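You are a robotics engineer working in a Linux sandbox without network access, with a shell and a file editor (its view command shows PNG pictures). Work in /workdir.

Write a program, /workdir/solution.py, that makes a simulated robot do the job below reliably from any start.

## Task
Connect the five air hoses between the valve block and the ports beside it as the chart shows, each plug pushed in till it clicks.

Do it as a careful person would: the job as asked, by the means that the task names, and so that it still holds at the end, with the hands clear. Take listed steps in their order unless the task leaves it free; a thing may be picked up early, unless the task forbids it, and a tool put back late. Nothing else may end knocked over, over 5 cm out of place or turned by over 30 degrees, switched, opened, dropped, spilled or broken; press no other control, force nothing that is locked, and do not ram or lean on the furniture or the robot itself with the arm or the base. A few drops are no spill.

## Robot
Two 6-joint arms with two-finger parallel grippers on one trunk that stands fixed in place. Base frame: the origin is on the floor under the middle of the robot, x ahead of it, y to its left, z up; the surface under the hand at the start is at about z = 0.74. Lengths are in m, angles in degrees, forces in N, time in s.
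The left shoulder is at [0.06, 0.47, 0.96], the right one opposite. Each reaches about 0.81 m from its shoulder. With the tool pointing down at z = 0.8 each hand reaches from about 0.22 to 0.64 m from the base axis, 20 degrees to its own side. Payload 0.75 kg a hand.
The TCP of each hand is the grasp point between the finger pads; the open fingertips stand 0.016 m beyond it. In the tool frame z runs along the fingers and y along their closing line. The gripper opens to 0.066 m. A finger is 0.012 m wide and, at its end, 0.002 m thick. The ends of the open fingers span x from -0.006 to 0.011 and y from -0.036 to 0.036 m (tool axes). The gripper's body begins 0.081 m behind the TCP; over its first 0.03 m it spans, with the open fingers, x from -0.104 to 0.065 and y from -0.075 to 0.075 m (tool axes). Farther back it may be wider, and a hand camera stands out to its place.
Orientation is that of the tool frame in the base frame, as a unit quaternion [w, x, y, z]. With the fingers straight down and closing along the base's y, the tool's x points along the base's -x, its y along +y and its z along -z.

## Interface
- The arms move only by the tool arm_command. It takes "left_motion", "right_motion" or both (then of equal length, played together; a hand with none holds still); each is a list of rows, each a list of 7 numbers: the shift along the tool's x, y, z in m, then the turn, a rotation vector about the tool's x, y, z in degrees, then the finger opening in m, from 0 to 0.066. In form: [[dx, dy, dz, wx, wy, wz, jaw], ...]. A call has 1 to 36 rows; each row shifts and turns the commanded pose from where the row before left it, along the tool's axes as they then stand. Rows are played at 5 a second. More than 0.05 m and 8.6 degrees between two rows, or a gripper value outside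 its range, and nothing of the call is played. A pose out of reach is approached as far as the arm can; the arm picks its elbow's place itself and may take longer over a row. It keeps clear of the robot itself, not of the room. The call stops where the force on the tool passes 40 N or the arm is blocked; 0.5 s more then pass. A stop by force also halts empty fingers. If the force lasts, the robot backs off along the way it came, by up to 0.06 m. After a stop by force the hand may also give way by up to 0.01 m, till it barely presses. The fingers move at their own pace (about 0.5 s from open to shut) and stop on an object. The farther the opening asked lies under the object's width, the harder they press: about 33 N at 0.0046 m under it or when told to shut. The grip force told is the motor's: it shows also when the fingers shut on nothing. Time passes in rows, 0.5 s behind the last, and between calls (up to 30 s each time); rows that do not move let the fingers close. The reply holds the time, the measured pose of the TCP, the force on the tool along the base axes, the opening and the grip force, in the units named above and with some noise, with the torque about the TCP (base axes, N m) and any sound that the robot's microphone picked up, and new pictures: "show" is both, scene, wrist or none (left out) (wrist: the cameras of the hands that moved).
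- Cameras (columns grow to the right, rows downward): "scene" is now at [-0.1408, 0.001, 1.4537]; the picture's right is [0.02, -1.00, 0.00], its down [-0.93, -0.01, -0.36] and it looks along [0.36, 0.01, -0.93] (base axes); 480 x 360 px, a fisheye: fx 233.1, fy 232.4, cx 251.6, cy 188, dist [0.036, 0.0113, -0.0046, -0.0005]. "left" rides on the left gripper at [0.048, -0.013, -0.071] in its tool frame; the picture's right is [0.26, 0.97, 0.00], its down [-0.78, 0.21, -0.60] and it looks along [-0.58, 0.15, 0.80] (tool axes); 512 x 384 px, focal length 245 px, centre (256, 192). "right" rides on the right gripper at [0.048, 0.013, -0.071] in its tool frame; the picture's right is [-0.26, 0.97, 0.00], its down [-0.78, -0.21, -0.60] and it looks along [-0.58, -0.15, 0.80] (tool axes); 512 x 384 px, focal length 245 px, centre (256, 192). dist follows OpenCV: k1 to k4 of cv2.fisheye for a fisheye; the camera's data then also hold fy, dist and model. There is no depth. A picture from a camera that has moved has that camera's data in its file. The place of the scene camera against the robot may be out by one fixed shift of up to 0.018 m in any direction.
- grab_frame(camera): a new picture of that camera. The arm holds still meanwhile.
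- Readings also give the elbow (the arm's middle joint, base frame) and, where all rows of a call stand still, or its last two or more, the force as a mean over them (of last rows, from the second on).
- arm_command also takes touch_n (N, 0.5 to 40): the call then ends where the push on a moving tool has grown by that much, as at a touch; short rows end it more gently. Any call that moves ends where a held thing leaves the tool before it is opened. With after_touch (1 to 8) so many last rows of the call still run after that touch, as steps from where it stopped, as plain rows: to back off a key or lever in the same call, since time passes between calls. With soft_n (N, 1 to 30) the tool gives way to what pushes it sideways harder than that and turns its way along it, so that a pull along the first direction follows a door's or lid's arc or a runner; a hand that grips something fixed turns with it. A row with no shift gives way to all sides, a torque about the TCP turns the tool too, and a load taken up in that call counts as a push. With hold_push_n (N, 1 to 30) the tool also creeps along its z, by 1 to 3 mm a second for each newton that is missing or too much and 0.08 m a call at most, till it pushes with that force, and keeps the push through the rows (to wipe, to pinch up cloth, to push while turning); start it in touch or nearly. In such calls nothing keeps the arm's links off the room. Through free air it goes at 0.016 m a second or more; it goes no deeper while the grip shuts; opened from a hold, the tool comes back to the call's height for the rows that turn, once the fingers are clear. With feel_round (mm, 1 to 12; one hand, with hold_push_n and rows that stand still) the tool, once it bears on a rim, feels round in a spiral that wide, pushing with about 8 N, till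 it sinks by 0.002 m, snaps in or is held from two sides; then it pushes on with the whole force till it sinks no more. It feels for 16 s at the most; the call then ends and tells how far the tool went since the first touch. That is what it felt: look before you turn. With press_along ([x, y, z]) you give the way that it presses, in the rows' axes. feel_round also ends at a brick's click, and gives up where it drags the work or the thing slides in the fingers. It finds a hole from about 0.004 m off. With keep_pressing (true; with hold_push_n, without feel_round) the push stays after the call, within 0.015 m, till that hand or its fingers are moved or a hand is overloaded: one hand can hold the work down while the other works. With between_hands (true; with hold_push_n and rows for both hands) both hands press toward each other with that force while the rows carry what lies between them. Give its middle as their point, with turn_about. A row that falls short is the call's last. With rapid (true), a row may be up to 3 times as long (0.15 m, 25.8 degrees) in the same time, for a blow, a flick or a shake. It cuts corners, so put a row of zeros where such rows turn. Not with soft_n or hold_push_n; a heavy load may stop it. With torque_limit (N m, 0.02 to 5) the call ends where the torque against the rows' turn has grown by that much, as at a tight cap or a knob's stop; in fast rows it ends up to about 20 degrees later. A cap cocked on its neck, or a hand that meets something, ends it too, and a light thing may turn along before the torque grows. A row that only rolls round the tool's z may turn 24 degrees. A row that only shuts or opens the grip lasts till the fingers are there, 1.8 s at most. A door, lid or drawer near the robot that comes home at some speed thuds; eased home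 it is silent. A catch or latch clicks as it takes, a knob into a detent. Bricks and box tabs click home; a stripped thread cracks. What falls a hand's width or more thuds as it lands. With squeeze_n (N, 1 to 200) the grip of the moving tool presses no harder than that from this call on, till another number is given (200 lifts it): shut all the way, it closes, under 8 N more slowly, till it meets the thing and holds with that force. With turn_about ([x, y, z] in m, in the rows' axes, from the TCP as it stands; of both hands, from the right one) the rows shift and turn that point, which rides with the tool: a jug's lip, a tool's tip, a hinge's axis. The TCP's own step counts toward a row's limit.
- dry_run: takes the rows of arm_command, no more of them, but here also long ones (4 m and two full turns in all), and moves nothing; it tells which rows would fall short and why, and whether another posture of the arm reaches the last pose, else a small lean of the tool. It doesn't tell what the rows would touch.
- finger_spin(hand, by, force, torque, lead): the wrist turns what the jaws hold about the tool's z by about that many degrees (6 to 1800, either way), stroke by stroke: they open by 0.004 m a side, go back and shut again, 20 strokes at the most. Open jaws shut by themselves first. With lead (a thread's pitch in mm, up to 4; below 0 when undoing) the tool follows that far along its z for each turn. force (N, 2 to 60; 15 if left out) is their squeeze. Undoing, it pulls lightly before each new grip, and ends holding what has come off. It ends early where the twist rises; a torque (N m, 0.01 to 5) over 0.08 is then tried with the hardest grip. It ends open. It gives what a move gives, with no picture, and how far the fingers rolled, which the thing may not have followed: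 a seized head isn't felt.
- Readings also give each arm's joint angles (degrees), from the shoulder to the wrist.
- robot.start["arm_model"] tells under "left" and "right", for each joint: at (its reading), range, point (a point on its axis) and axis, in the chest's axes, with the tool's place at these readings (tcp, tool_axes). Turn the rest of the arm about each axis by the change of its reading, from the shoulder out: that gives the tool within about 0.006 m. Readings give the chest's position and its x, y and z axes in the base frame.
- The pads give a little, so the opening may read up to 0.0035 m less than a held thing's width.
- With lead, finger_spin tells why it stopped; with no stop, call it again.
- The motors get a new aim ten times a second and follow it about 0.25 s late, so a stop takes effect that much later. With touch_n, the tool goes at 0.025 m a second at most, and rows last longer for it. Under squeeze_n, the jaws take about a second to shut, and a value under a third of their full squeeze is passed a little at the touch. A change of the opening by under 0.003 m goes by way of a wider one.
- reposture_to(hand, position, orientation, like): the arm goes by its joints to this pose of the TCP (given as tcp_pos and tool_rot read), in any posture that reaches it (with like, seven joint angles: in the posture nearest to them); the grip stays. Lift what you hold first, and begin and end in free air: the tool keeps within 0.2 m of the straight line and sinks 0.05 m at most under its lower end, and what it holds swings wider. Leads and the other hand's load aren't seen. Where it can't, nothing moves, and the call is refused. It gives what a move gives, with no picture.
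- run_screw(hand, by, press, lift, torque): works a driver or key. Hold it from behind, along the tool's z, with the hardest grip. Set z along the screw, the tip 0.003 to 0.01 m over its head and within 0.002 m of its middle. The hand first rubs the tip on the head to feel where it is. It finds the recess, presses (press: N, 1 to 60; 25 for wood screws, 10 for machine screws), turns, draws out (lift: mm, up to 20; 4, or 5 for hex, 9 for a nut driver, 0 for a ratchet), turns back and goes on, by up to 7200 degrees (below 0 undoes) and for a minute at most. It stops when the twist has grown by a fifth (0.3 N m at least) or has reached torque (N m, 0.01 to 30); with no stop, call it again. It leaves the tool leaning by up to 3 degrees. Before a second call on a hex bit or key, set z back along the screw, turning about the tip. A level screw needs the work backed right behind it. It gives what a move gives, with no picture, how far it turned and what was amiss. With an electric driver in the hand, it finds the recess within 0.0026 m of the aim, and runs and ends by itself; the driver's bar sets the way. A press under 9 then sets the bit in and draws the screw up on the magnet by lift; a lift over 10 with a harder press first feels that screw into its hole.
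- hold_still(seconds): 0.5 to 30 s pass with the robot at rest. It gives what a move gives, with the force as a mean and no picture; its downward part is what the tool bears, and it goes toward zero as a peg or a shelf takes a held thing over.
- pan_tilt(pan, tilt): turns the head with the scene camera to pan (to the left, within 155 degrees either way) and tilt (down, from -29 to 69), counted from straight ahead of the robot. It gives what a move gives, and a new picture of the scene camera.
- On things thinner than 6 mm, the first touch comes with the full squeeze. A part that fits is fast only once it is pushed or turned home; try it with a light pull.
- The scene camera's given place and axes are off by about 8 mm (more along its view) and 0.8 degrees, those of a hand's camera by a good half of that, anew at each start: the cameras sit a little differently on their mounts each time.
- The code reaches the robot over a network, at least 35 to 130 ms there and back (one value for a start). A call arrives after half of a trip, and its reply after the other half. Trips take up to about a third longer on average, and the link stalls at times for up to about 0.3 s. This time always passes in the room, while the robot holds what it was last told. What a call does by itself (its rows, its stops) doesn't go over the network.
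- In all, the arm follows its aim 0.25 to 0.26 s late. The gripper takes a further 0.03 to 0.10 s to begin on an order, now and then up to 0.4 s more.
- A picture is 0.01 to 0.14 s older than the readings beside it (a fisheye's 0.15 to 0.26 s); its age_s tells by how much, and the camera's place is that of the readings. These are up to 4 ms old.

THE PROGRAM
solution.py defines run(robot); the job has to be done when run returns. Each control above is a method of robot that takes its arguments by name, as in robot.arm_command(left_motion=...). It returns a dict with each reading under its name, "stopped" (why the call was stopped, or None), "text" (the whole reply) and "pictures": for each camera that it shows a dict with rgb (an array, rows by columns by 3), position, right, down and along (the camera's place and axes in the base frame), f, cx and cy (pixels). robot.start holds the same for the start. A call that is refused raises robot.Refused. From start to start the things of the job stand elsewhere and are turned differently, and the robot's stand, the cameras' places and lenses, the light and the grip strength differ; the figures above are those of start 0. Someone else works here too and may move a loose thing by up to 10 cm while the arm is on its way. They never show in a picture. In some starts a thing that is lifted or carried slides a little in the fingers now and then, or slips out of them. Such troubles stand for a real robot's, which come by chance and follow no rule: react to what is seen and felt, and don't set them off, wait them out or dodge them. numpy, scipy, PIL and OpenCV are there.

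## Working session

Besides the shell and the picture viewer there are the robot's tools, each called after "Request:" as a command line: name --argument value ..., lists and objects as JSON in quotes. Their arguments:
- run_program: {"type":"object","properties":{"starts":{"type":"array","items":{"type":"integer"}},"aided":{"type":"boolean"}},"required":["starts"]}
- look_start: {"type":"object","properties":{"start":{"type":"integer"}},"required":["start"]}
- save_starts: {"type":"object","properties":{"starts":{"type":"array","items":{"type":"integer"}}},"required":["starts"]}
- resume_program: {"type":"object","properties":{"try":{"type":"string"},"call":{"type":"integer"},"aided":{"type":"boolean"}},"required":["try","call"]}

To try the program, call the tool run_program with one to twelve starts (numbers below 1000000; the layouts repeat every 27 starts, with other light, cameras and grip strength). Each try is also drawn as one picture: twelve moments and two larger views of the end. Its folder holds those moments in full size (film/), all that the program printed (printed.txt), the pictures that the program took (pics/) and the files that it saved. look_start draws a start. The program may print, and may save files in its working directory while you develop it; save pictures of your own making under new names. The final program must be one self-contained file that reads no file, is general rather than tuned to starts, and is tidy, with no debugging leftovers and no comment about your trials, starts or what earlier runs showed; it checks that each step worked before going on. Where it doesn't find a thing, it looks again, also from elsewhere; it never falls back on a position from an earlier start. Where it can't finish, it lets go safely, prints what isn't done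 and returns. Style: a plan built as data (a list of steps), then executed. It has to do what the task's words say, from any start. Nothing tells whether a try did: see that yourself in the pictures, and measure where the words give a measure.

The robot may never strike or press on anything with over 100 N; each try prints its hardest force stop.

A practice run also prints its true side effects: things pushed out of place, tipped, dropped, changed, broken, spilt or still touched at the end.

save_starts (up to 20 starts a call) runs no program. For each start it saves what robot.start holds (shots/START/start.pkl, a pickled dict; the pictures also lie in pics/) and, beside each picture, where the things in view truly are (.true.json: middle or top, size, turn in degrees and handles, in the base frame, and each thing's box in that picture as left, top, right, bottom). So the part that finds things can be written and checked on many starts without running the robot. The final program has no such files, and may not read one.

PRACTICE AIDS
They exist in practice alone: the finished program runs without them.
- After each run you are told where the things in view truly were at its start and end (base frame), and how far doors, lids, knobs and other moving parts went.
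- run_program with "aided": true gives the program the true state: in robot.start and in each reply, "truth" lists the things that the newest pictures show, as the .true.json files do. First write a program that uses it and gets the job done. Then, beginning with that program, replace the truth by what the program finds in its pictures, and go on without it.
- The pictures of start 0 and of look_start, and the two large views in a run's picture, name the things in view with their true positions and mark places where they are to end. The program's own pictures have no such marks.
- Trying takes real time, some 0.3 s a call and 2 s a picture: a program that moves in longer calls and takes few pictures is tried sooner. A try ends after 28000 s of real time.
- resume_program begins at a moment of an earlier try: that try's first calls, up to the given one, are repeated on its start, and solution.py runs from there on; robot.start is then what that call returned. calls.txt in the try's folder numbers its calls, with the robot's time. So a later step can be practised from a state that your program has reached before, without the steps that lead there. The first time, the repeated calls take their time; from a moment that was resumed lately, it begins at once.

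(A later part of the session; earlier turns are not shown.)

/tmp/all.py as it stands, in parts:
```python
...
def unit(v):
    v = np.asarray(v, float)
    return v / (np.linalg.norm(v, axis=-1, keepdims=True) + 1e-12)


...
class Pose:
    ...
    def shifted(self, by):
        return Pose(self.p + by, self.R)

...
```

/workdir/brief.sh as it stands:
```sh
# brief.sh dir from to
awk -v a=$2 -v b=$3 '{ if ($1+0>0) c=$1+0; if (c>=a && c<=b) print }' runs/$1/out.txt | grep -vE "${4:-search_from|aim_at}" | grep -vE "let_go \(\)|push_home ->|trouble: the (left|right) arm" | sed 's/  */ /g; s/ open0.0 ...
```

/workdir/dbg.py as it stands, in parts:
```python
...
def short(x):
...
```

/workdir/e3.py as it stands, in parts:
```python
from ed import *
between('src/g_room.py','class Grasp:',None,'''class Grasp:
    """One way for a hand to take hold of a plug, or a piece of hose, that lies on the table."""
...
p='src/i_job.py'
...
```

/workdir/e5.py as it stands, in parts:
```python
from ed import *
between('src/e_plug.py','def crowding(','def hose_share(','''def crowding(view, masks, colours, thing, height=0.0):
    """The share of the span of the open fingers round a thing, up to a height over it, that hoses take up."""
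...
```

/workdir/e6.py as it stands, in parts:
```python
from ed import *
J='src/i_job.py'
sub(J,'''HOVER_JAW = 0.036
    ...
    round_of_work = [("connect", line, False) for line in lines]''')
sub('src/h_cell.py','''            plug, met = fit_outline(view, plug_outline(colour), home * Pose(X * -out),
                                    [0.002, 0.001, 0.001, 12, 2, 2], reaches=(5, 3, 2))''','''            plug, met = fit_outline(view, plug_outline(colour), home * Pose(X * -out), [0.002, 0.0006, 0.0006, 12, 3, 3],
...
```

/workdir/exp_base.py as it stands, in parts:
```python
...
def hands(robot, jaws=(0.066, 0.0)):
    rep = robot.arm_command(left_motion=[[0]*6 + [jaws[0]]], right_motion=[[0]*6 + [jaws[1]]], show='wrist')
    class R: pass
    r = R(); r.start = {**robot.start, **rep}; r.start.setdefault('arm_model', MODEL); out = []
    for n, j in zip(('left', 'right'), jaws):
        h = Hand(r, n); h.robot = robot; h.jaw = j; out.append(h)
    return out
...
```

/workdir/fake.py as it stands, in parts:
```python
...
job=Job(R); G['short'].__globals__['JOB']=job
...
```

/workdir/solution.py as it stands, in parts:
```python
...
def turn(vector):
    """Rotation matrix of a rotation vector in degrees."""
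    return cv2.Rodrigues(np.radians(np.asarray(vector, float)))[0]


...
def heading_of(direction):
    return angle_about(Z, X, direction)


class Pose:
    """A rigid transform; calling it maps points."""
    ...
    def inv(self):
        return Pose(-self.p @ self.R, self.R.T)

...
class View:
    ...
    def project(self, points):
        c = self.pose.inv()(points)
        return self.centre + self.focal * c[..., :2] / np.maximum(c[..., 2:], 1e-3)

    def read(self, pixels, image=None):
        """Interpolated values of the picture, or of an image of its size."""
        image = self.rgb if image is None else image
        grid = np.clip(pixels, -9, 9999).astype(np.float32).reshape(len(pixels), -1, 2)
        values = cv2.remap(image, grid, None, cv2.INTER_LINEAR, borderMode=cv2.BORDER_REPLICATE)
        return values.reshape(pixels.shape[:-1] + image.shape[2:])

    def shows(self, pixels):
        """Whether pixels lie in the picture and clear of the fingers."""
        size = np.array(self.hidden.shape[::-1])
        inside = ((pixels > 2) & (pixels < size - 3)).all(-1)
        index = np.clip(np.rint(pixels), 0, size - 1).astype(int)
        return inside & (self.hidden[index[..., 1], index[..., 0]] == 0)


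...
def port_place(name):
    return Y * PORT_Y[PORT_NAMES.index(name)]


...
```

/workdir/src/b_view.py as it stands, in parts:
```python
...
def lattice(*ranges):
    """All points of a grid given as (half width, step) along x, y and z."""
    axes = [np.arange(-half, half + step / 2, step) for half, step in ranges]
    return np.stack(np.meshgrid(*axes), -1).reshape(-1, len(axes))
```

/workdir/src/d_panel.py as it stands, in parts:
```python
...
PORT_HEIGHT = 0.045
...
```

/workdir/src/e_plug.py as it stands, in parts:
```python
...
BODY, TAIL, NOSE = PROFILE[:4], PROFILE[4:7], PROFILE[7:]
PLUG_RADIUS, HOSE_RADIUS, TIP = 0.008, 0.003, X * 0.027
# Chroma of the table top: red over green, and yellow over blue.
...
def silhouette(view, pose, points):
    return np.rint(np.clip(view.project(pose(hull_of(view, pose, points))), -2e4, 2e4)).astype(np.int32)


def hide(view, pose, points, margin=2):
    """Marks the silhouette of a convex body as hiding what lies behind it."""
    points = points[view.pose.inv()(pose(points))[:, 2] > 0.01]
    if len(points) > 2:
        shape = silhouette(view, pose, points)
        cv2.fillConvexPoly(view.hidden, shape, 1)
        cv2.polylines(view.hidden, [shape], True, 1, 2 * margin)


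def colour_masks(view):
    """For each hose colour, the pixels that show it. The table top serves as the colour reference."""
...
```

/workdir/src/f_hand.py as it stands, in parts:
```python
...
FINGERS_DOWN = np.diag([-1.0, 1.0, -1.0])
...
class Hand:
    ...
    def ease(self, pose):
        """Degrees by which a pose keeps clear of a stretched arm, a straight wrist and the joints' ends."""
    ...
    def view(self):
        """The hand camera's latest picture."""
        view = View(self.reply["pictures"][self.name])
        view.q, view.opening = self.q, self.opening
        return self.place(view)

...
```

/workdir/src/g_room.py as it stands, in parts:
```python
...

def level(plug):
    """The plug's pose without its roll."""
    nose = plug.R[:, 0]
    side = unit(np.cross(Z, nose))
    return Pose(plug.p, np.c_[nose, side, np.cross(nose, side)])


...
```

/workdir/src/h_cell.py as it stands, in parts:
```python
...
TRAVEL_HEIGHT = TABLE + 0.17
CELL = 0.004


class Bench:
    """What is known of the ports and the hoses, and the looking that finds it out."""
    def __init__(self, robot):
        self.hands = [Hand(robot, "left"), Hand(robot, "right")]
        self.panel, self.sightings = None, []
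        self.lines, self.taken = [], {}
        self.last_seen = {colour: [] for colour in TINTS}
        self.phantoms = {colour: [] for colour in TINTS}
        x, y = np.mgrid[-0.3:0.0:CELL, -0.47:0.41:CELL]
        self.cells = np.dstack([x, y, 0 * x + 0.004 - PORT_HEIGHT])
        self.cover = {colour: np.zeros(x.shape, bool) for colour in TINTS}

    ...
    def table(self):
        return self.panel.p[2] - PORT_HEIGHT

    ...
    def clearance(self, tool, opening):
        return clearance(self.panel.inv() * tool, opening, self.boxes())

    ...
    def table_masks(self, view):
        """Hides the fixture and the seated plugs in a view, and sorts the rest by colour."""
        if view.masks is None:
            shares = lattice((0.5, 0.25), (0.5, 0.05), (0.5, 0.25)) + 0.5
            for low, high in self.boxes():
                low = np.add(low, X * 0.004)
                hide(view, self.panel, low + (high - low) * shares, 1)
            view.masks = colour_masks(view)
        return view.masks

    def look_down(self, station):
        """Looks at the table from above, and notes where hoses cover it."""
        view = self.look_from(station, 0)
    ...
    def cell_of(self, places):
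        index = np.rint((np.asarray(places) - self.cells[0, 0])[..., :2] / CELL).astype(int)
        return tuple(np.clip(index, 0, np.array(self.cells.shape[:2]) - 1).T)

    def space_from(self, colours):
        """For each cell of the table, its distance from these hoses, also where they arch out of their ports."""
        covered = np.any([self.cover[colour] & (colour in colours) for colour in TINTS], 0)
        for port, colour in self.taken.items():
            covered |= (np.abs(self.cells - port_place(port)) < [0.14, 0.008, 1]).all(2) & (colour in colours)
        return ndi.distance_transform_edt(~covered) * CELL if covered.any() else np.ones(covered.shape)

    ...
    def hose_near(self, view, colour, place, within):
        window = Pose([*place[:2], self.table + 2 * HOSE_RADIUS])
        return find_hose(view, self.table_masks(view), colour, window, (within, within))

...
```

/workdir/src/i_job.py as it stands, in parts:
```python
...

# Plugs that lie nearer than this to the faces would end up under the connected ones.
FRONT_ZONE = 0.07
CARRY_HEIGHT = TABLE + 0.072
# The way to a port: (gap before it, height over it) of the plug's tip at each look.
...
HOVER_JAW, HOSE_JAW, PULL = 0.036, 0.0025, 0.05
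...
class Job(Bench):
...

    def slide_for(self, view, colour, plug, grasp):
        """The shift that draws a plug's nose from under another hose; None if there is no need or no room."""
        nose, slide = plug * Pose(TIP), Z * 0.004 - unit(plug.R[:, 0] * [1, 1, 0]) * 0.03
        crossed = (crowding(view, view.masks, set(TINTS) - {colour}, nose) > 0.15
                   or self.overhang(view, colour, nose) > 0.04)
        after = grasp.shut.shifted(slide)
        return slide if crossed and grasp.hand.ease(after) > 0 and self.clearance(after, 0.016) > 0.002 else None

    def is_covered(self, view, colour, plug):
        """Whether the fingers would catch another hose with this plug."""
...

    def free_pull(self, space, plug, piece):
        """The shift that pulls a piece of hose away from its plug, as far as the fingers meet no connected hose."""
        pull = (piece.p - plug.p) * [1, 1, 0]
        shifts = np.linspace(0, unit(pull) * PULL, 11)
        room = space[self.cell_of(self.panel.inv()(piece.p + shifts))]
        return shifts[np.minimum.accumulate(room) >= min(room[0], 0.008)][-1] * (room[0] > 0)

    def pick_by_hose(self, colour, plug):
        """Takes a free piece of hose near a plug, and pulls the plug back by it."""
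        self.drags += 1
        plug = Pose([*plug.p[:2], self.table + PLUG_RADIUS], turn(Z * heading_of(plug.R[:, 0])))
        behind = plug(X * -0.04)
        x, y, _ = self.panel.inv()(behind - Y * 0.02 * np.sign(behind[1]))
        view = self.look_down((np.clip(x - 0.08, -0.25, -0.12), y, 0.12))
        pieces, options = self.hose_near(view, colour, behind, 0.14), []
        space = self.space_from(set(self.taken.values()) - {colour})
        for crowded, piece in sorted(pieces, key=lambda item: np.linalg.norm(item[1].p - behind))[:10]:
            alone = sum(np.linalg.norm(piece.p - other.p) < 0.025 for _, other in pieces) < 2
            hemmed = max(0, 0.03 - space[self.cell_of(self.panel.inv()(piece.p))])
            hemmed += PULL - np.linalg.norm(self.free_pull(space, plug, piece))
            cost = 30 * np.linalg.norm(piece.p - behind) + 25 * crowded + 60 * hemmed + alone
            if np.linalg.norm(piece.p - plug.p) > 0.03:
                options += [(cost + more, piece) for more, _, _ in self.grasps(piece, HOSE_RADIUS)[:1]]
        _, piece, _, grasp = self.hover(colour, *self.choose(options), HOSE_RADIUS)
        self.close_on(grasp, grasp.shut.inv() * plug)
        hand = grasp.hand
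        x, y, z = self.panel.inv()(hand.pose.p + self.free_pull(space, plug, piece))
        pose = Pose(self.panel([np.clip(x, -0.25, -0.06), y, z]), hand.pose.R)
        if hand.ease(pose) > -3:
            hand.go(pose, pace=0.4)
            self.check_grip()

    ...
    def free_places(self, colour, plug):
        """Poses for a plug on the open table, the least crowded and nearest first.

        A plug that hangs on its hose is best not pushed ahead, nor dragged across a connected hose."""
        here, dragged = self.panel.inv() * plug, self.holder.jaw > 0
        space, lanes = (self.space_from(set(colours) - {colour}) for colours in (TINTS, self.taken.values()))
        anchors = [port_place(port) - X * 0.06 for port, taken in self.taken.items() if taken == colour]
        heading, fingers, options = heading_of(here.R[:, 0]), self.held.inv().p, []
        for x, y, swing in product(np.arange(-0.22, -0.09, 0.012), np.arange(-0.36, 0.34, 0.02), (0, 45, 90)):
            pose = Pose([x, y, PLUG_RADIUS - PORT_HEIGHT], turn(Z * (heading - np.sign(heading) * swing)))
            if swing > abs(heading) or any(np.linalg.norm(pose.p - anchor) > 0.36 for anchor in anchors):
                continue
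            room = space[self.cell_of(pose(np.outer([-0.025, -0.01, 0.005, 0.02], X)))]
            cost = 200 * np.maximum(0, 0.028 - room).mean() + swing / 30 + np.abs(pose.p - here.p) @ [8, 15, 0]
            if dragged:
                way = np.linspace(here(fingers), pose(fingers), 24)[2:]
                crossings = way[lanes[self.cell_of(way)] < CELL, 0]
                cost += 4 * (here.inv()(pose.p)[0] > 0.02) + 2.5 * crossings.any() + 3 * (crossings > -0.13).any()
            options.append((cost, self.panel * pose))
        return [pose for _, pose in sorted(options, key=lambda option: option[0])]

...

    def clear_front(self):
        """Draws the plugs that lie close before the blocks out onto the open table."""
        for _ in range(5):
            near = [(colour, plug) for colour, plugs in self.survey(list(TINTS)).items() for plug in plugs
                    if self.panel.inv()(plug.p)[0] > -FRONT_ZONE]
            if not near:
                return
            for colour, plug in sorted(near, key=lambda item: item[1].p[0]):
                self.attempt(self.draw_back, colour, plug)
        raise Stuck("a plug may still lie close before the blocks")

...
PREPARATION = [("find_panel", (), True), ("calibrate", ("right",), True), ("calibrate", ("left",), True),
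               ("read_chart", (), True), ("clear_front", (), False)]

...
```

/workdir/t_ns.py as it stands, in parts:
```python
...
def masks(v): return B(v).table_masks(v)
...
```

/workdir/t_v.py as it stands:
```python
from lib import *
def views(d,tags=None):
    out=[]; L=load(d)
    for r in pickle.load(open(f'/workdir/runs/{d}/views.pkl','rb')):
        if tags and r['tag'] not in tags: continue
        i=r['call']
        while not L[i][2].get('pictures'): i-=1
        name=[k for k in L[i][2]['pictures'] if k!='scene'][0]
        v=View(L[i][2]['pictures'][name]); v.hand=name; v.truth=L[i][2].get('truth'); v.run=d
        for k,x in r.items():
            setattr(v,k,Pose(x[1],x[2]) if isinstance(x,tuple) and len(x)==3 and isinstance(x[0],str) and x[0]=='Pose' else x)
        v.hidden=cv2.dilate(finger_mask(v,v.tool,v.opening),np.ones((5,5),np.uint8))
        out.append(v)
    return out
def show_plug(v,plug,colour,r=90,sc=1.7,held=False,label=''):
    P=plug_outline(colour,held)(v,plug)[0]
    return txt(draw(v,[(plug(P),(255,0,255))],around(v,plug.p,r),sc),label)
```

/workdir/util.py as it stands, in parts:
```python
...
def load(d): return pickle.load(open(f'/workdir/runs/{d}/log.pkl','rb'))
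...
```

View /workdir/v/a.png

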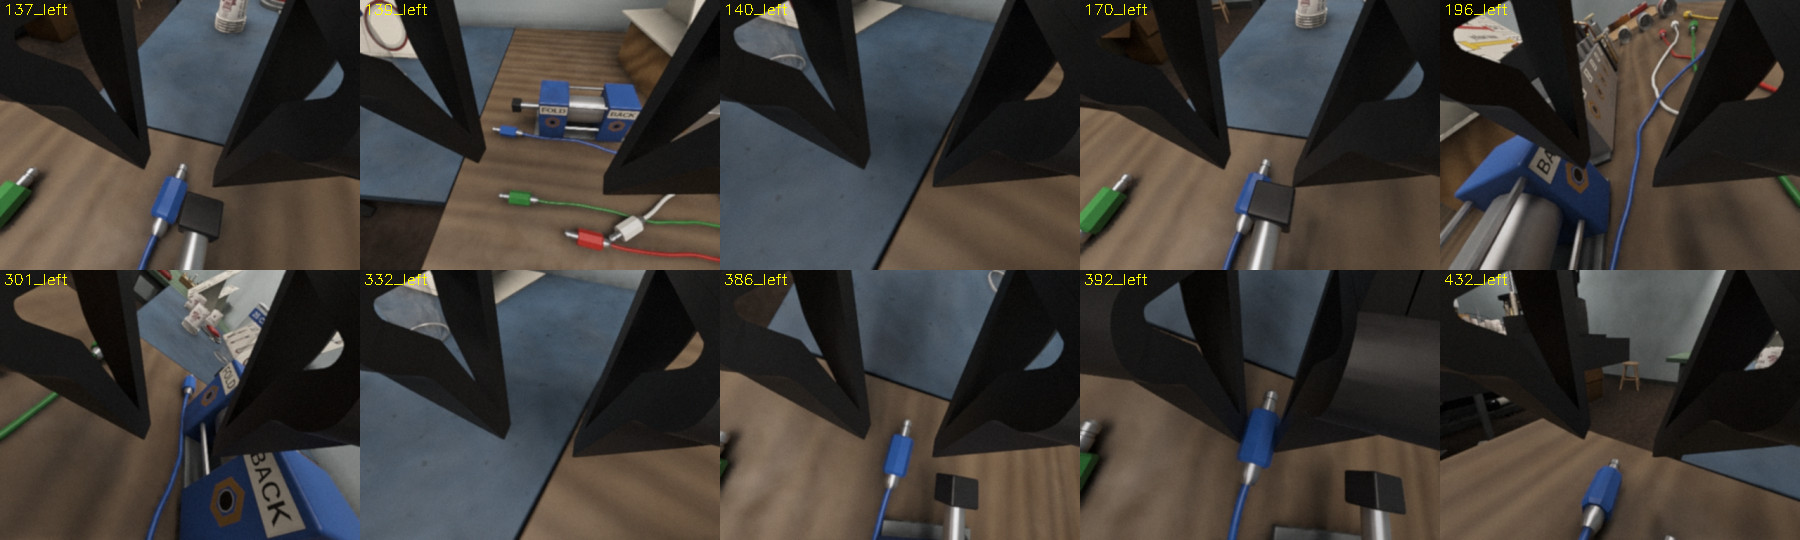

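```bash
cd /workdir && cat > t_edge2.py <<'E'
from t_v import *
d,a,b=sys.argv[1],int(sys.argv[2]),int(sys.argv[3]); L=load(d); P=views(d,['survey'])[0].panel
face=np.array([.513 if P.p[0]<.54 else .563,round((P.p[1]+.02)/.05)*.05-.02,.74]); last=None
for i in range(a,b):
    o=[f"{t['name'][0]}{'P' if 'plug' in t['name'] else 'H'}{((t['centre']-face)*1e3).round().astype(int)}" for t in L[i][2].get('truth') or [] if 'hose' in t['name'] and t['name'][0] in sys.argv[4]]
    if o and o!=last and L[i][2].get('pictures'): print(i,' '.join(' '.join(o).split())); last=o
E
python t_edge2.py 024_start24 275 365 gy; sh brief.sh 024_start24 275 365 "aim_at|choose|search|feed|spot" 100; python t_edge2.py 025_start26 320 410 gy;  sh brief.sh 025_start26 320 410 "aim_at|choose|search|feed|spot" 100
```

```text
275 gH[-168 -82 16] gP[-212 142 8] gP[ -41 -240 47] yH[-183 -27 3] yP[-233 199 8] yP[-140 -252 8]
291 gH[-154 -87 17] gP[-212 133 8] gP[ -14 -240 45] yH[-183 -27 3] yP[-233 199 8] yP[-140 -252 8]
303 gH[-152 -86 21] gP[-212 132 34] gP[ -14 -240 45] yH[-181 -27 3] yP[-233 198 8] yP[-140 -254 8]
304 gH[-163 -172 30] gP[-84 -90 76] gP[ -14 -240 45] yH[-181 -27 3] yP[-233 198 8] yP[-140 -254 8]
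305 gH[-151 -173 24] gP[-54 -92 54] gP[ -14 -240 45] yH[-181 -27 3] yP[-233 198 8] yP[-140 -254 8]
306 gH[-145 -170 22] gP[-40 -89 46] gP[ -14 -240 45] yH[-181 -27 3] yP[-233 198 8] yP[-140 -254 8]
324 gH[-132 -165 22] gP[-14 -90 45] gP[ -14 -240 45] yH[-181 -27 3] yP[-233 198 8] yP[-140 -254 8]
344 gH[-133 -165 26] gP[-14 -90 45] gP[ -14 -240 45] yH[-181 -28 11] yP[-233 198 8] yP[-142 -254 11]
349 gH[-132 -159 22] gP[-14 -90 45] gP[ -14 -240 45] yH[-184 24 5] yP[-251 246 8] yP[-144 -203 8]
362 gH[-132 -160 24] gP[-14 -90 45] gP[ -14 -240 45] yH[-193 49 9] yP[-260 272 8] yP[-149 -176 36]
363 gH[-133 -166 24] gP[-14 -90 45] gP[ -14 -240 45] yH[-184 -142 23] yP[-221 83 8] yP[ -83 -307 77]
364 gH[-133 -166 23] gP[-14 -90 45] gP[ -14 -240 45] yH[-173 -145 15] yP[-220 80 8] yP[ -54 -306 53]
 294 pick (green <-210 130 7.0 h90 t-0> (5 1))
 303 pick -> True held[ 7.1 -0. 10.8] p22 met0.68 err[-2.1 -1.7 -1.9] 0 tilt91
 303 push_home (green 5)
 334 pick (yellow <-134 -248 7.2 h-87 t0> (EJECT -1))
 335 is_covered -> COVERED
 335 pick_by_hose (yellow <-137 -251 12.9 h-91 t-1>)
 340 go -> False off[-0.9 -0.5 4. ] 0 F[-6.8 -4.5 13.5] open0.02
 344 close_on -> open0.0035
 345 pick -> False held[91. -1.1 6. ] p0 met0.71 open0.0035 err[-11.8 -41.7 22.6] -11 tilt73
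 345 set_down (yellow (EJECT -1))
 347 go -> False off[ 0.7 -0.1 3.1] 0 F[-3.5 -1.9 5.2] open0.0035
 349 set_down -> <-148 -200 8.0 h-92 t0>
 354 pick (yellow <-140 -202 7.7 h-94 t-0> (EJECT -1))
 355 slide_for -> SLIDE
 362 pick -> True held[3.5 0.1 8. ] p22 met0.68 err[-4.2 -0.4 0.5] -0 tilt90
 362 push_home (yellow EJECT)
320 gH[-159 -57 3] gP[-188 174 8] gP[-141 -289 8] yH[-240 -4 3] yP[-240 229 8] yP[-239 -237 8]
326 gH[-162 -59 11] gP[-188 173 8] gP[-142 -291 31] yH[-240 -4 3] yP[-240 229 8] yP[-239 -237 8]
328 gH[-195 -226 25] gP[-181 -47 8] gP[ -82 -238 76] yH[-240 -4 3] yP[-240 229 8] yP[-239 -237 8]
329 gH[-184 -225 16] gP[-181 -47 8] gP[ -51 -240 52] yH[-240 -4 3] yP[-240 229 8] yP[-239 -237 8]
330 gH[-181 -223 14] gP[-181 -46 8] gP[ -39 -239 45] yH[-240 -4 3] yP[-240 229 8] yP[-239 -237 8]
349 gH[-171 -220 12] gP[-174 -48 8] gP[ -14 -240 45] yH[-240 -4 3] yP[-240 229 8] yP[-239 -237 8]
353 gH[-171 -220 12] gP[-174 -48 8] yH[-240 -4 3] yP[-240 229 8] yP[-239 -237 8]
361 gH[-177 -236 18] gP[-185 -81 35] yH[-242 -4 3] yP[-240 229 8] yP[-258 -237 8]
362 gH[-161 -182 30] gP[-83 -90 76] gP[ -14 -240 45] yH[-242 -4 3] yP[-240 229 8] yP[-258 -237 8]
363 gH[-150 -179 23] gP[-55 -89 52] gP[ -14 -240 45] yH[-242 -4 3] yP[-240 229 8] yP[-258 -237 8]
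364 gH[-144 -177 21] gP[-39 -91 46] gP[ -14 -240 45] yH[-242 -4 3] yP[-240 229 8] yP[-258 -237 8]
384 gH[-132 -171 21] gP[-14 -90 45] gP[ -14 -240 45] yH[-242 -4 3] yP[-240 229 8] yP[-258 -237 8]
399 gH[-132 -171 21] gP[-14 -90 45] yH[-242 -4 3] yP[-240 229 8] yP[-258 -237 8]
405 gH[-132 -171 21] gP[-14 -90 45] yH[-240 -6 10] yP[-240 226 8] yP[-258 -236 10]
 326 pick -> True held[2.4 0.1 7.9] p22 met0.78 open0.0151 err[-9.4 -4.9 -0.3] -1 tilt90
 326 draw_through (<-186 176 7.2 h99 t-3> (5 1))
 327 push_home (green BLOW)
 351 pick (green <-172 -49 8.1 h72 t0> (5 1))
 353 slide_for -> SLIDE
 361 pick -> True held[6.6 0.1 9. ] p23 met0.77 open0.0151 err[-7.1 -6. -1.5] -1 tilt89
 361 push_home (green 5)
 386 pick (yellow <-241 93 8.1 h-90 t-0> (EJECT -1))
 trouble: the yellow plug is no longer where it was seen
 390 pick (yellow <-242 99 7.7 h-90 t-0> (EJECT -1))
 trouble: the yellow plug is no longer where it was seen
 397 pick (yellow <-256 -237 7.3 h-95 t-0> (EJECT -1))
 397 pick_by_hose (yellow <-256 -237 7.3 h-95 t-0>)
 401 go -> False off[ 1.4 -0.3 3.9] 1 F[-2.9 -8. 11.8] open0.0188
 405 close_on -> open0.0036
 406 pick -> False held[105.2 -11.7 26.7] p11 met0.66 open0.0036 err[-11.8 -56.8 20.5] 3 tilt79
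 406 set_down (yellow (EJECT -1))
 410 set_down -> <-220 -140 8.0 h-96 t0>
```

```bash
cd /workdir && cp -r src src_026 && python - <<'E'
def sub(f,a,b):
    f='src/'+f; s=open(f).read(); assert s.count(a)==1,(s.count(a),a); open(f,'w').write(s.replace(a,b))
sub('g_room.py','''def level(plug):''','''def bulge(port, plug):
    """How far from the faces a hose swings out between its port and its other plug (in the ports' frame)."""
    t, start = np.linspace(0, 1, 17)[:, None], port_place(port) + X * (TAIL[0, 0] - BODY[-1, 0])
    chord = start + (plug(X * TAIL[0, 0]) - start) * t ** 2 * (3 - 2 * t)
    curves = chord - np.linspace(0, 1.5, 16)[:, None, None] * t * (1 - t) * ((1 - t) * X + t * plug.R[:, 0])
    return np.interp(HOSE_LENGTH, np.linalg.norm(np.diff(curves, axis=1), axis=2).sum(1), -curves[..., 0].min(1))


def level(plug):''')
sub('e_plug.py',"PLUG_RADIUS, HOSE_RADIUS, TIP = 0.008, 0.003, X * 0.027","PLUG_RADIUS, HOSE_RADIUS, HOSE_LENGTH, TIP = 0.008, 0.003, 0.42, X * 0.027")
E
sh mk.sh; cat > t_bulge.py <<'E'
from t_v import *
import runpy
G=runpy.run_path('solution.py'); P2=G['Pose']
for x,y,h in ((-.185,-.081,72),(-.174,-.048,72),(-.014,-.09,0),(-.15,-.03,70),(-.16,-.09,45),(-.19,0,100)):
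    print(x,y,h,round(G['bulge']('BLOW',P2([x,y,-.037],turn(Z*h))),3))
# against pictures
for d in sorted(glob.glob('runs/025*')):
    for v in views(d[5:],['survey']):
        for c,q,p,R in v.found:
            ports=[k for k,x in v.taken.items() if x==c]
            if len(ports)!=1 or q<.72: continue
            plug=v.panel.inv()*Pose(p,R); b=G['bulge'](ports[0],P2(plug.p,plug.R))
            if b<-plug.p[0]+.025: continue
            m=G['colour_masks'](v)[c]; x,y=np.mgrid[-.29:0:.002,-.4:.36:.004]; px=v.project(v.panel(np.dstack([x,y,0*x-.041])))
            cov=(v.read(px,m)>.5)&v.shows(px)
            print(d[9:],v.call,c,plug.p[:2].round(3),round(heading_of(plug.R[:,0])),'model %.3f seen %.3f'%(b,-np.percentile(x[cov],2)))
E
python t_bulge.py
```

```text
-0.185 -0.081 72 0.262
-0.174 -0.048 72 0.252
-0.014 -0.09 0 0.215
-0.15 -0.03 70 0.24
-0.16 -0.09 45 0.282
-0.19 0 100 0.212
start11 242 red [-0.117  0.119] 67 model 0.240 seen 0.144
start11 388 green [-0.18  -0.045] 103 model 0.209 seen 0.188
start11 478 yellow [-0.139 -0.004] 104 model 0.172 seen 0.148
start11 497 yellow [-0.167 -0.008] 75 model 0.214 seen 0.192
start12 141 blue [-0.108 -0.112] -91 model 0.134 seen 0.130
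start12 210 red [-0.089  0.198] 69 model 0.219 seen 0.192
start12 391 green [-0.2   -0.032] 92 model 0.231 seen 0.208
start12 458 yellow [-0.214 -0.008] 66 model 0.249 seen 0.228
start18 258 red [-0.172  0.238] 93 model 0.215 seen 0.198
start18 329 white [-0.052  0.071] 29 model 0.206 seen 0.200
start18 472 yellow [-0.21  -0.004] 69 model 0.243 seen 0.234
start19 219 red [-0.131  0.124] 81 model 0.223 seen 0.152
start19 449 green [-0.193 -0.029] 46 model 0.281 seen 0.226
start19 536 yellow [-0.192 -0.046] 91 model 0.219 seen 0.230
start21 221 red [-0.176  0.1  ] 108 model 0.201 seen 0.184
start21 287 white [-0.075  0.119] 43 model 0.193 seen 0.200
start21 352 green [-0.18  -0.038] 93 model 0.222 seen 0.186
start21 419 yellow [-0.204 -0.005] 65 model 0.242 seen 0.232
start23 125 blue [-0.108 -0.129] -74 model 0.134 seen 0.132
start23 257 white [-0.094  0.108] 44 model 0.207 seen 0.205
start23 320 green [-0.197 -0.027] 81 model 0.246 seen 0.210
start26 212 red [-0.132  0.177] 71 model 0.237 seen 0.188
start26 351 green [-0.172 -0.049] 72 model 0.251 seen 0.188
start3 216 red [-0.189  0.16 ] 68 model 0.268 seen 0.230
start3 286 white [-0.084  0.113] 58 model 0.195 seen 0.216
start3 355 green [-0.207 -0.046] 90 model 0.239 seen 0.214
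```

```bash
cd /workdir && python - <<'E'
def sub(f,a,b):
    f='src/'+f; s=open(f).read(); assert s.count(a)==1,(s.count(a),a); open(f,'w').write(s.replace(a,b))
J='i_job.py'
sub(J,'''# Plugs that lie nearer than this to the faces would end up under the connected ones.
FRONT_ZONE = 0.07
''','''# Distances from the faces between which loose things are safe: nearer, they would end up under
# the connected plugs; farther out, they might slide over the table's edge.
FRONT_ZONE, EDGE_ZONE = 0.07, 0.252
''')
sub(J,'''    def slide_for(self''','''    def overreach(self, colour, plug, moved):
        """How much farther into the edge zone a hose would be pushed if one of its plugs were moved so."""
        far = max(self.last_seen[colour] + [plug], key=lambda other: np.linalg.norm(other.p - plug.p))
        ports, reaches = [port for port, taken in self.taken.items() if taken == colour], []
        for pose in (plug, moved):
            push = max(0, np.linalg.norm(far.p - plug.p) - np.linalg.norm(far.p - pose.p))
            loose = -self.panel.inv()([far(X * push), pose(X * -0.09)])[:, 0]
            reaches.append(bulge(ports[0], self.panel.inv() * pose) if ports else loose)
        return max(0, np.max(reaches[1] - np.maximum(reaches[0], EDGE_ZONE)))

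    def slide_for(self''')
sub(J,'''        after = grasp.shut.shifted(slide)
        return slide if crossed and grasp.hand.ease(after) > 0 and self.clearance(after, 0.016) > 0.002 else None
''','''        after = grasp.shut.shifted(slide)
        free = grasp.hand.ease(after) > 0 and self.clearance(after, 0.016) > 0.002
        return slide if crossed and free and self.overreach(colour, plug, plug.shifted(slide)) < 0.005 else None
''')
sub(J,'''    def free_pull(self, space, plug, piece):
        """The shift that pulls a piece of hose away from its plug, as far as the fingers meet no connected hose."""
        pull = (piece.p - plug.p) * [1, 1, 0]
        shifts = np.linspace(0, unit(pull) * PULL, 11)
        room = space[self.cell_of(self.panel.inv()(piece.p + shifts))]
        return shifts[np.minimum.accumulate(room) >= min(room[0], 0.008)][-1] * (room[0] > 0)
''','''    def free_pull(self, space, colour, plug, piece):
        """The shift that pulls a piece of hose away from its plug: short of connected hoses and of the edge zone."""
        shifts = np.linspace(0, unit((piece.p - plug.p) * [1, 1, 0]) * PULL, 11)
        room = space[self.cell_of(self.panel.inv()(piece.p + shifts))]
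        safe = [self.overreach(colour, plug, plug.shifted(shift)) < 0.005 for shift in shifts]
        return shifts[np.logical_and.accumulate((room >= min(room[0], 0.008)) & safe)][-1] * (room[0] > 0)
''')
sub(J,"self.free_pull(space, plug, piece))\n            cost","self.free_pull(space, colour, plug, piece))\n            cost")
sub(J,"self.free_pull(space, plug, piece))\n        pose","self.free_pull(space, colour, plug, piece))\n        pose")
sub(J,'''        pieces, options = self.hose_near(view, colour, behind, 0.14), []
        space = self.space_from(set(self.taken.values()) - {colour})
''','''        pieces = [item for item in self.hose_near(view, colour, behind, 0.14) if plug.inv()(item[1].p)[0] < -0.028]
        space, options = self.space_from(set(self.taken.values()) - {colour}), []
''')
sub(J,'''            if np.linalg.norm(piece.p - plug.p) > 0.03:
                options +=''','''            options +=''')
sub(J,'''+ np.abs(pose.p - here.p) @ [8, 15, 0]
''','''+ np.abs(pose.p - here.p) @ [8, 15, 0]
            cost += 250 * self.overreach(colour, plug, self.panel * pose)
''')
sub(J,'''    def clear_front(self):
        """Draws the plugs that lie close before the blocks out onto the open table."""
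''','''    def gather(self):
        """Draws the plugs that lie close before the blocks, or at the table's edge, onto the open table."""
''')
sub(J,"if self.panel.inv()(plug.p)[0] > -FRONT_ZONE]","if not FRONT_ZONE < -self.panel.inv()(plug.p)[0] < EDGE_ZONE]")
sub(J,"a plug may still lie close before the blocks","a plug may still lie close to the blocks or the edge")
sub(J,'("clear_front", ()','("gather", ()')
H='h_cell.py'
sub(H,"CELL = 0.004\n","CELL = 0.004\n# The table's near and left edges, in the frame of the ports. A blue bench adjoins the left one.\nNEAR_EDGE, LEFT_EDGE = -0.285, 0.39\n")
sub(H,"np.mgrid[-0.3:0.0:CELL, -0.47:0.41:CELL]","np.mgrid[NEAR_EDGE:0.0:CELL, -0.47:LEFT_EDGE:CELL]")
sub(H,'''            view.masks = colour_masks(view)
        return view.masks
''','''            view.masks = colour_masks(view)
            bench = lattice((0.3, 0.05), (0.2, 0.05), (0, 1)) + [-0.1, LEFT_EDGE + 0.2, -PORT_HEIGHT]
            paint(view.masks["blue"], 0, view, self.panel, bench)
        return view.masks
''')
sub('e_plug.py','''def hide(view, pose, points, margin=2):
    """Marks the silhouette of a convex body as hiding what lies behind it."""
    points = points[view.pose.inv()(pose(points))[:, 2] > 0.01]
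    if len(points) > 2:
        shape = silhouette(view, pose, points)
        cv2.fillConvexPoly(view.hidden, shape, 1)
        cv2.polylines(view.hidden, [shape], True, 1, 2 * margin)
''','''def paint(image, value, view, pose, points, margin=1):
    """Fills the silhouette of a convex body, as far as it lies before the camera."""
    points = points[view.pose.inv()(pose(points))[:, 2] > 0.01]
    if len(points) > 2:
        shape = silhouette(view, pose, points)
        cv2.fillConvexPoly(image, shape, value)
        cv2.polylines(image, [shape], True, value, 2 * margin)


def hide(view, pose, points, margin=2):
    """Marks a convex body as hiding what lies behind it."""
    paint(view.hidden, 1, view, pose, points, margin)
''')
E
sh mk.sh; awk 'length>120{print FILENAME":"FNR}' src/*.py; cat > t_blue.py <<'E'
exec(open('fake.py').read().split("if __name__")[0])
import t_v,glob
ims=[]
for d in ('025_start11','025_start23','024_start24','025_start12','025_start3'):
    V=[v for v in t_v.views(d,['survey']) if v.station[1]>.3][:1]
    for v in V:
        job.panel=Pose(v.panel.p,v.panel.R); job.taken=v.taken; m=job.table_masks(v)['blue']
        x,y=np.mgrid[.08:-.33:-.001,.5:.2:-.001]; px=v.project(v.panel(np.dstack([x,y,0*x-.045])))
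        im=v.read(px); im[v.read(px,m)>.5]=(255,0,255); im[(abs(y-LEFT_EDGE)<.0005)|(abs(x-NEAR_EDGE)<.0005)]=(0,255,0); ims.append(im)
cv2.imwrite('v/a.png',np.hstack(ims)[...,::-1])
job.holder=job.hands[1]; job.holder.jaw=.0025; job.held=Pose([-.06,0,0],FINGERS_DOWN); job.taken={'BLOW':'green'}
plug=job.panel*Pose([-.15,-.03,-.037],turn(Z*70)); t=time.time(); print([short(p) for p in job.free_places('green',plug)[:4]],time.time()-t)
print(job.free_pull(job.space_from([]),'green',plug,plug*Pose(X*-.06)))
job.taken={}; job.last_seen['green']=[job.panel*Pose([-.24,-.45,-.037],turn(Z*-120))]; print(job.free_pull(job.space_from([]),'green',plug,plug*Pose(X*-.06)))
E
python t_blue.py
```

```text
['<-148 -40 8.0 h70 t0>', '<-148 -20 8.0 h70 t0>', '<-160 -40 8.0 h70 t0>', '<-160 -20 8.0 h70 t0>'] 0.20635175704956055
[-0.0172 -0.0469  0.    ]
[-0.0103 -0.0282  0.    ][ WARN:0@2.273] global loadsave.cpp:1063 imwrite_ Unsupported depth image for selected encoder is fallbacked to CV_8U.
```

View /workdir/v/a.png

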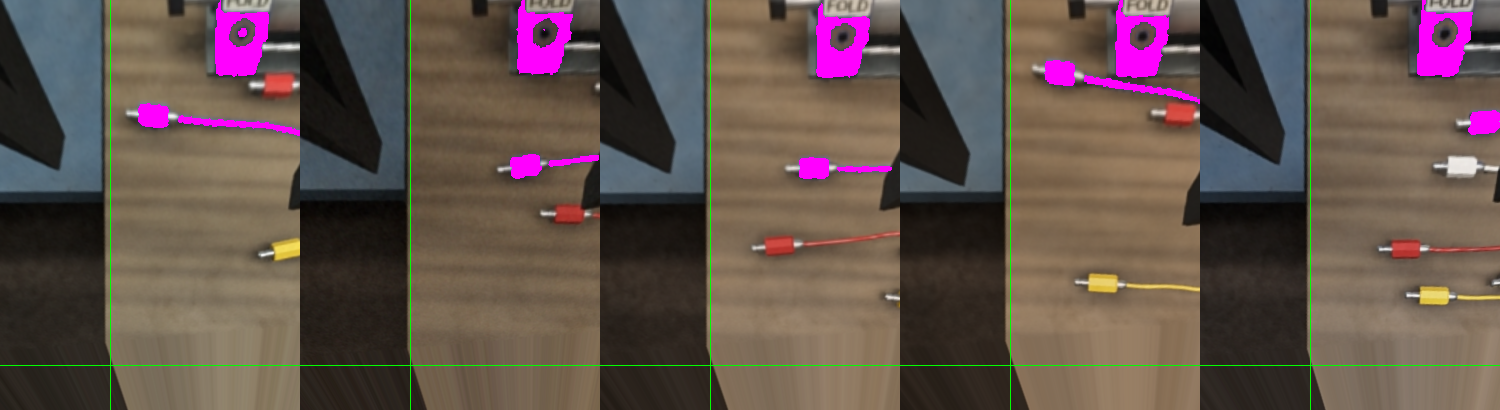

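```bash
cd /workdir && ls && wc -l src/*.py && cat mk.sh && cat summ.sh
```

```text
__pycache__
base.py
brief.sh
cal.pkl
chartlook.py
dbg.py
e1.py
e2.py
e3.py
e4.py
e5.py
e6.py
ed.py
ends.py
exp1.py
exp2.py
exp3.py
exp4.py
exp_base.py
expc.py
fake.py
final_026.py
holes0.py
lay.pkl
lib.py
mk.sh
model.py
mont.py
off.pkl
old_track.py
pics
replay.py
runs
shots
show.py
solution.py
src
src_014b
src_019
src_020
src_021
src_024
src_025
src_026
start0
summ.sh
t_a.py
t_blue.py
t_bulge.py
t_cal.py
t_cal2.py
t_calls.py
t_ch.py
t_ch2.py
t_ch3.py
t_ch4.py
t_ch5.py
t_ch6.py
t_ch7.py
t_coil.py
t_col.py
t_cov.py
t_cr2.py
t_cr3.py
t_cr4.py
t_crowd.py
t_det.py
t_drag.py
t_draw.py
t_edge.py
t_edge2.py
t_end.py
t_feed.py
t_fin.py
t_fin2.py
t_fr.py
t_held.py
t_hist.py
t_hose.py
t_k.py
t_k2.py
t_kin.py
t_lag.py
t_lay.py
t_look.py
t_mos.py
t_ns.py
t_pan.py
t_pan2.py
t_pics.py
t_plug.py
t_seat.py
t_seat2.py
t_sheet.py
t_slide.py
t_smoke.py
t_spot.py
t_trap.py
t_v.py
util.py
v
  121 src/a_head.py
  135 src/b_view.py
   33 src/c_fingers.py
  121 src/d_panel.py
  209 src/e_plug.py
   85 src/e_sheet.py
  191 src/f_hand.py
   34 src/g_cal.py
   70 src/g_room.py
  255 src/h_cell.py
  561 src/i_job.py
 1815 total
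cd /workdir; cat src/*.py dbg.py > solution.py; python -m py_compile solution.py
for d in "$@"; do f=$d/out.txt; echo "== ${d#runs/} pick $(grep -c ' pick (' $f) hose $(grep -c 'pick_by_hose (' $f) down $(grep -c 'set_down (' $f) feed $(grep -c 'feed -> T' $f)+$(grep -c 'feed -> F' $f) again $(grep -c 'push_again (' $f) $(tail -1 $f | cut -c1-40)"; grep -E "NOT|Error" $f; grep trouble $f | cut -c11-90 | sed 's/ in row [0-9]* ([a-z]* hand)//' | sort | uniq -c; done
```

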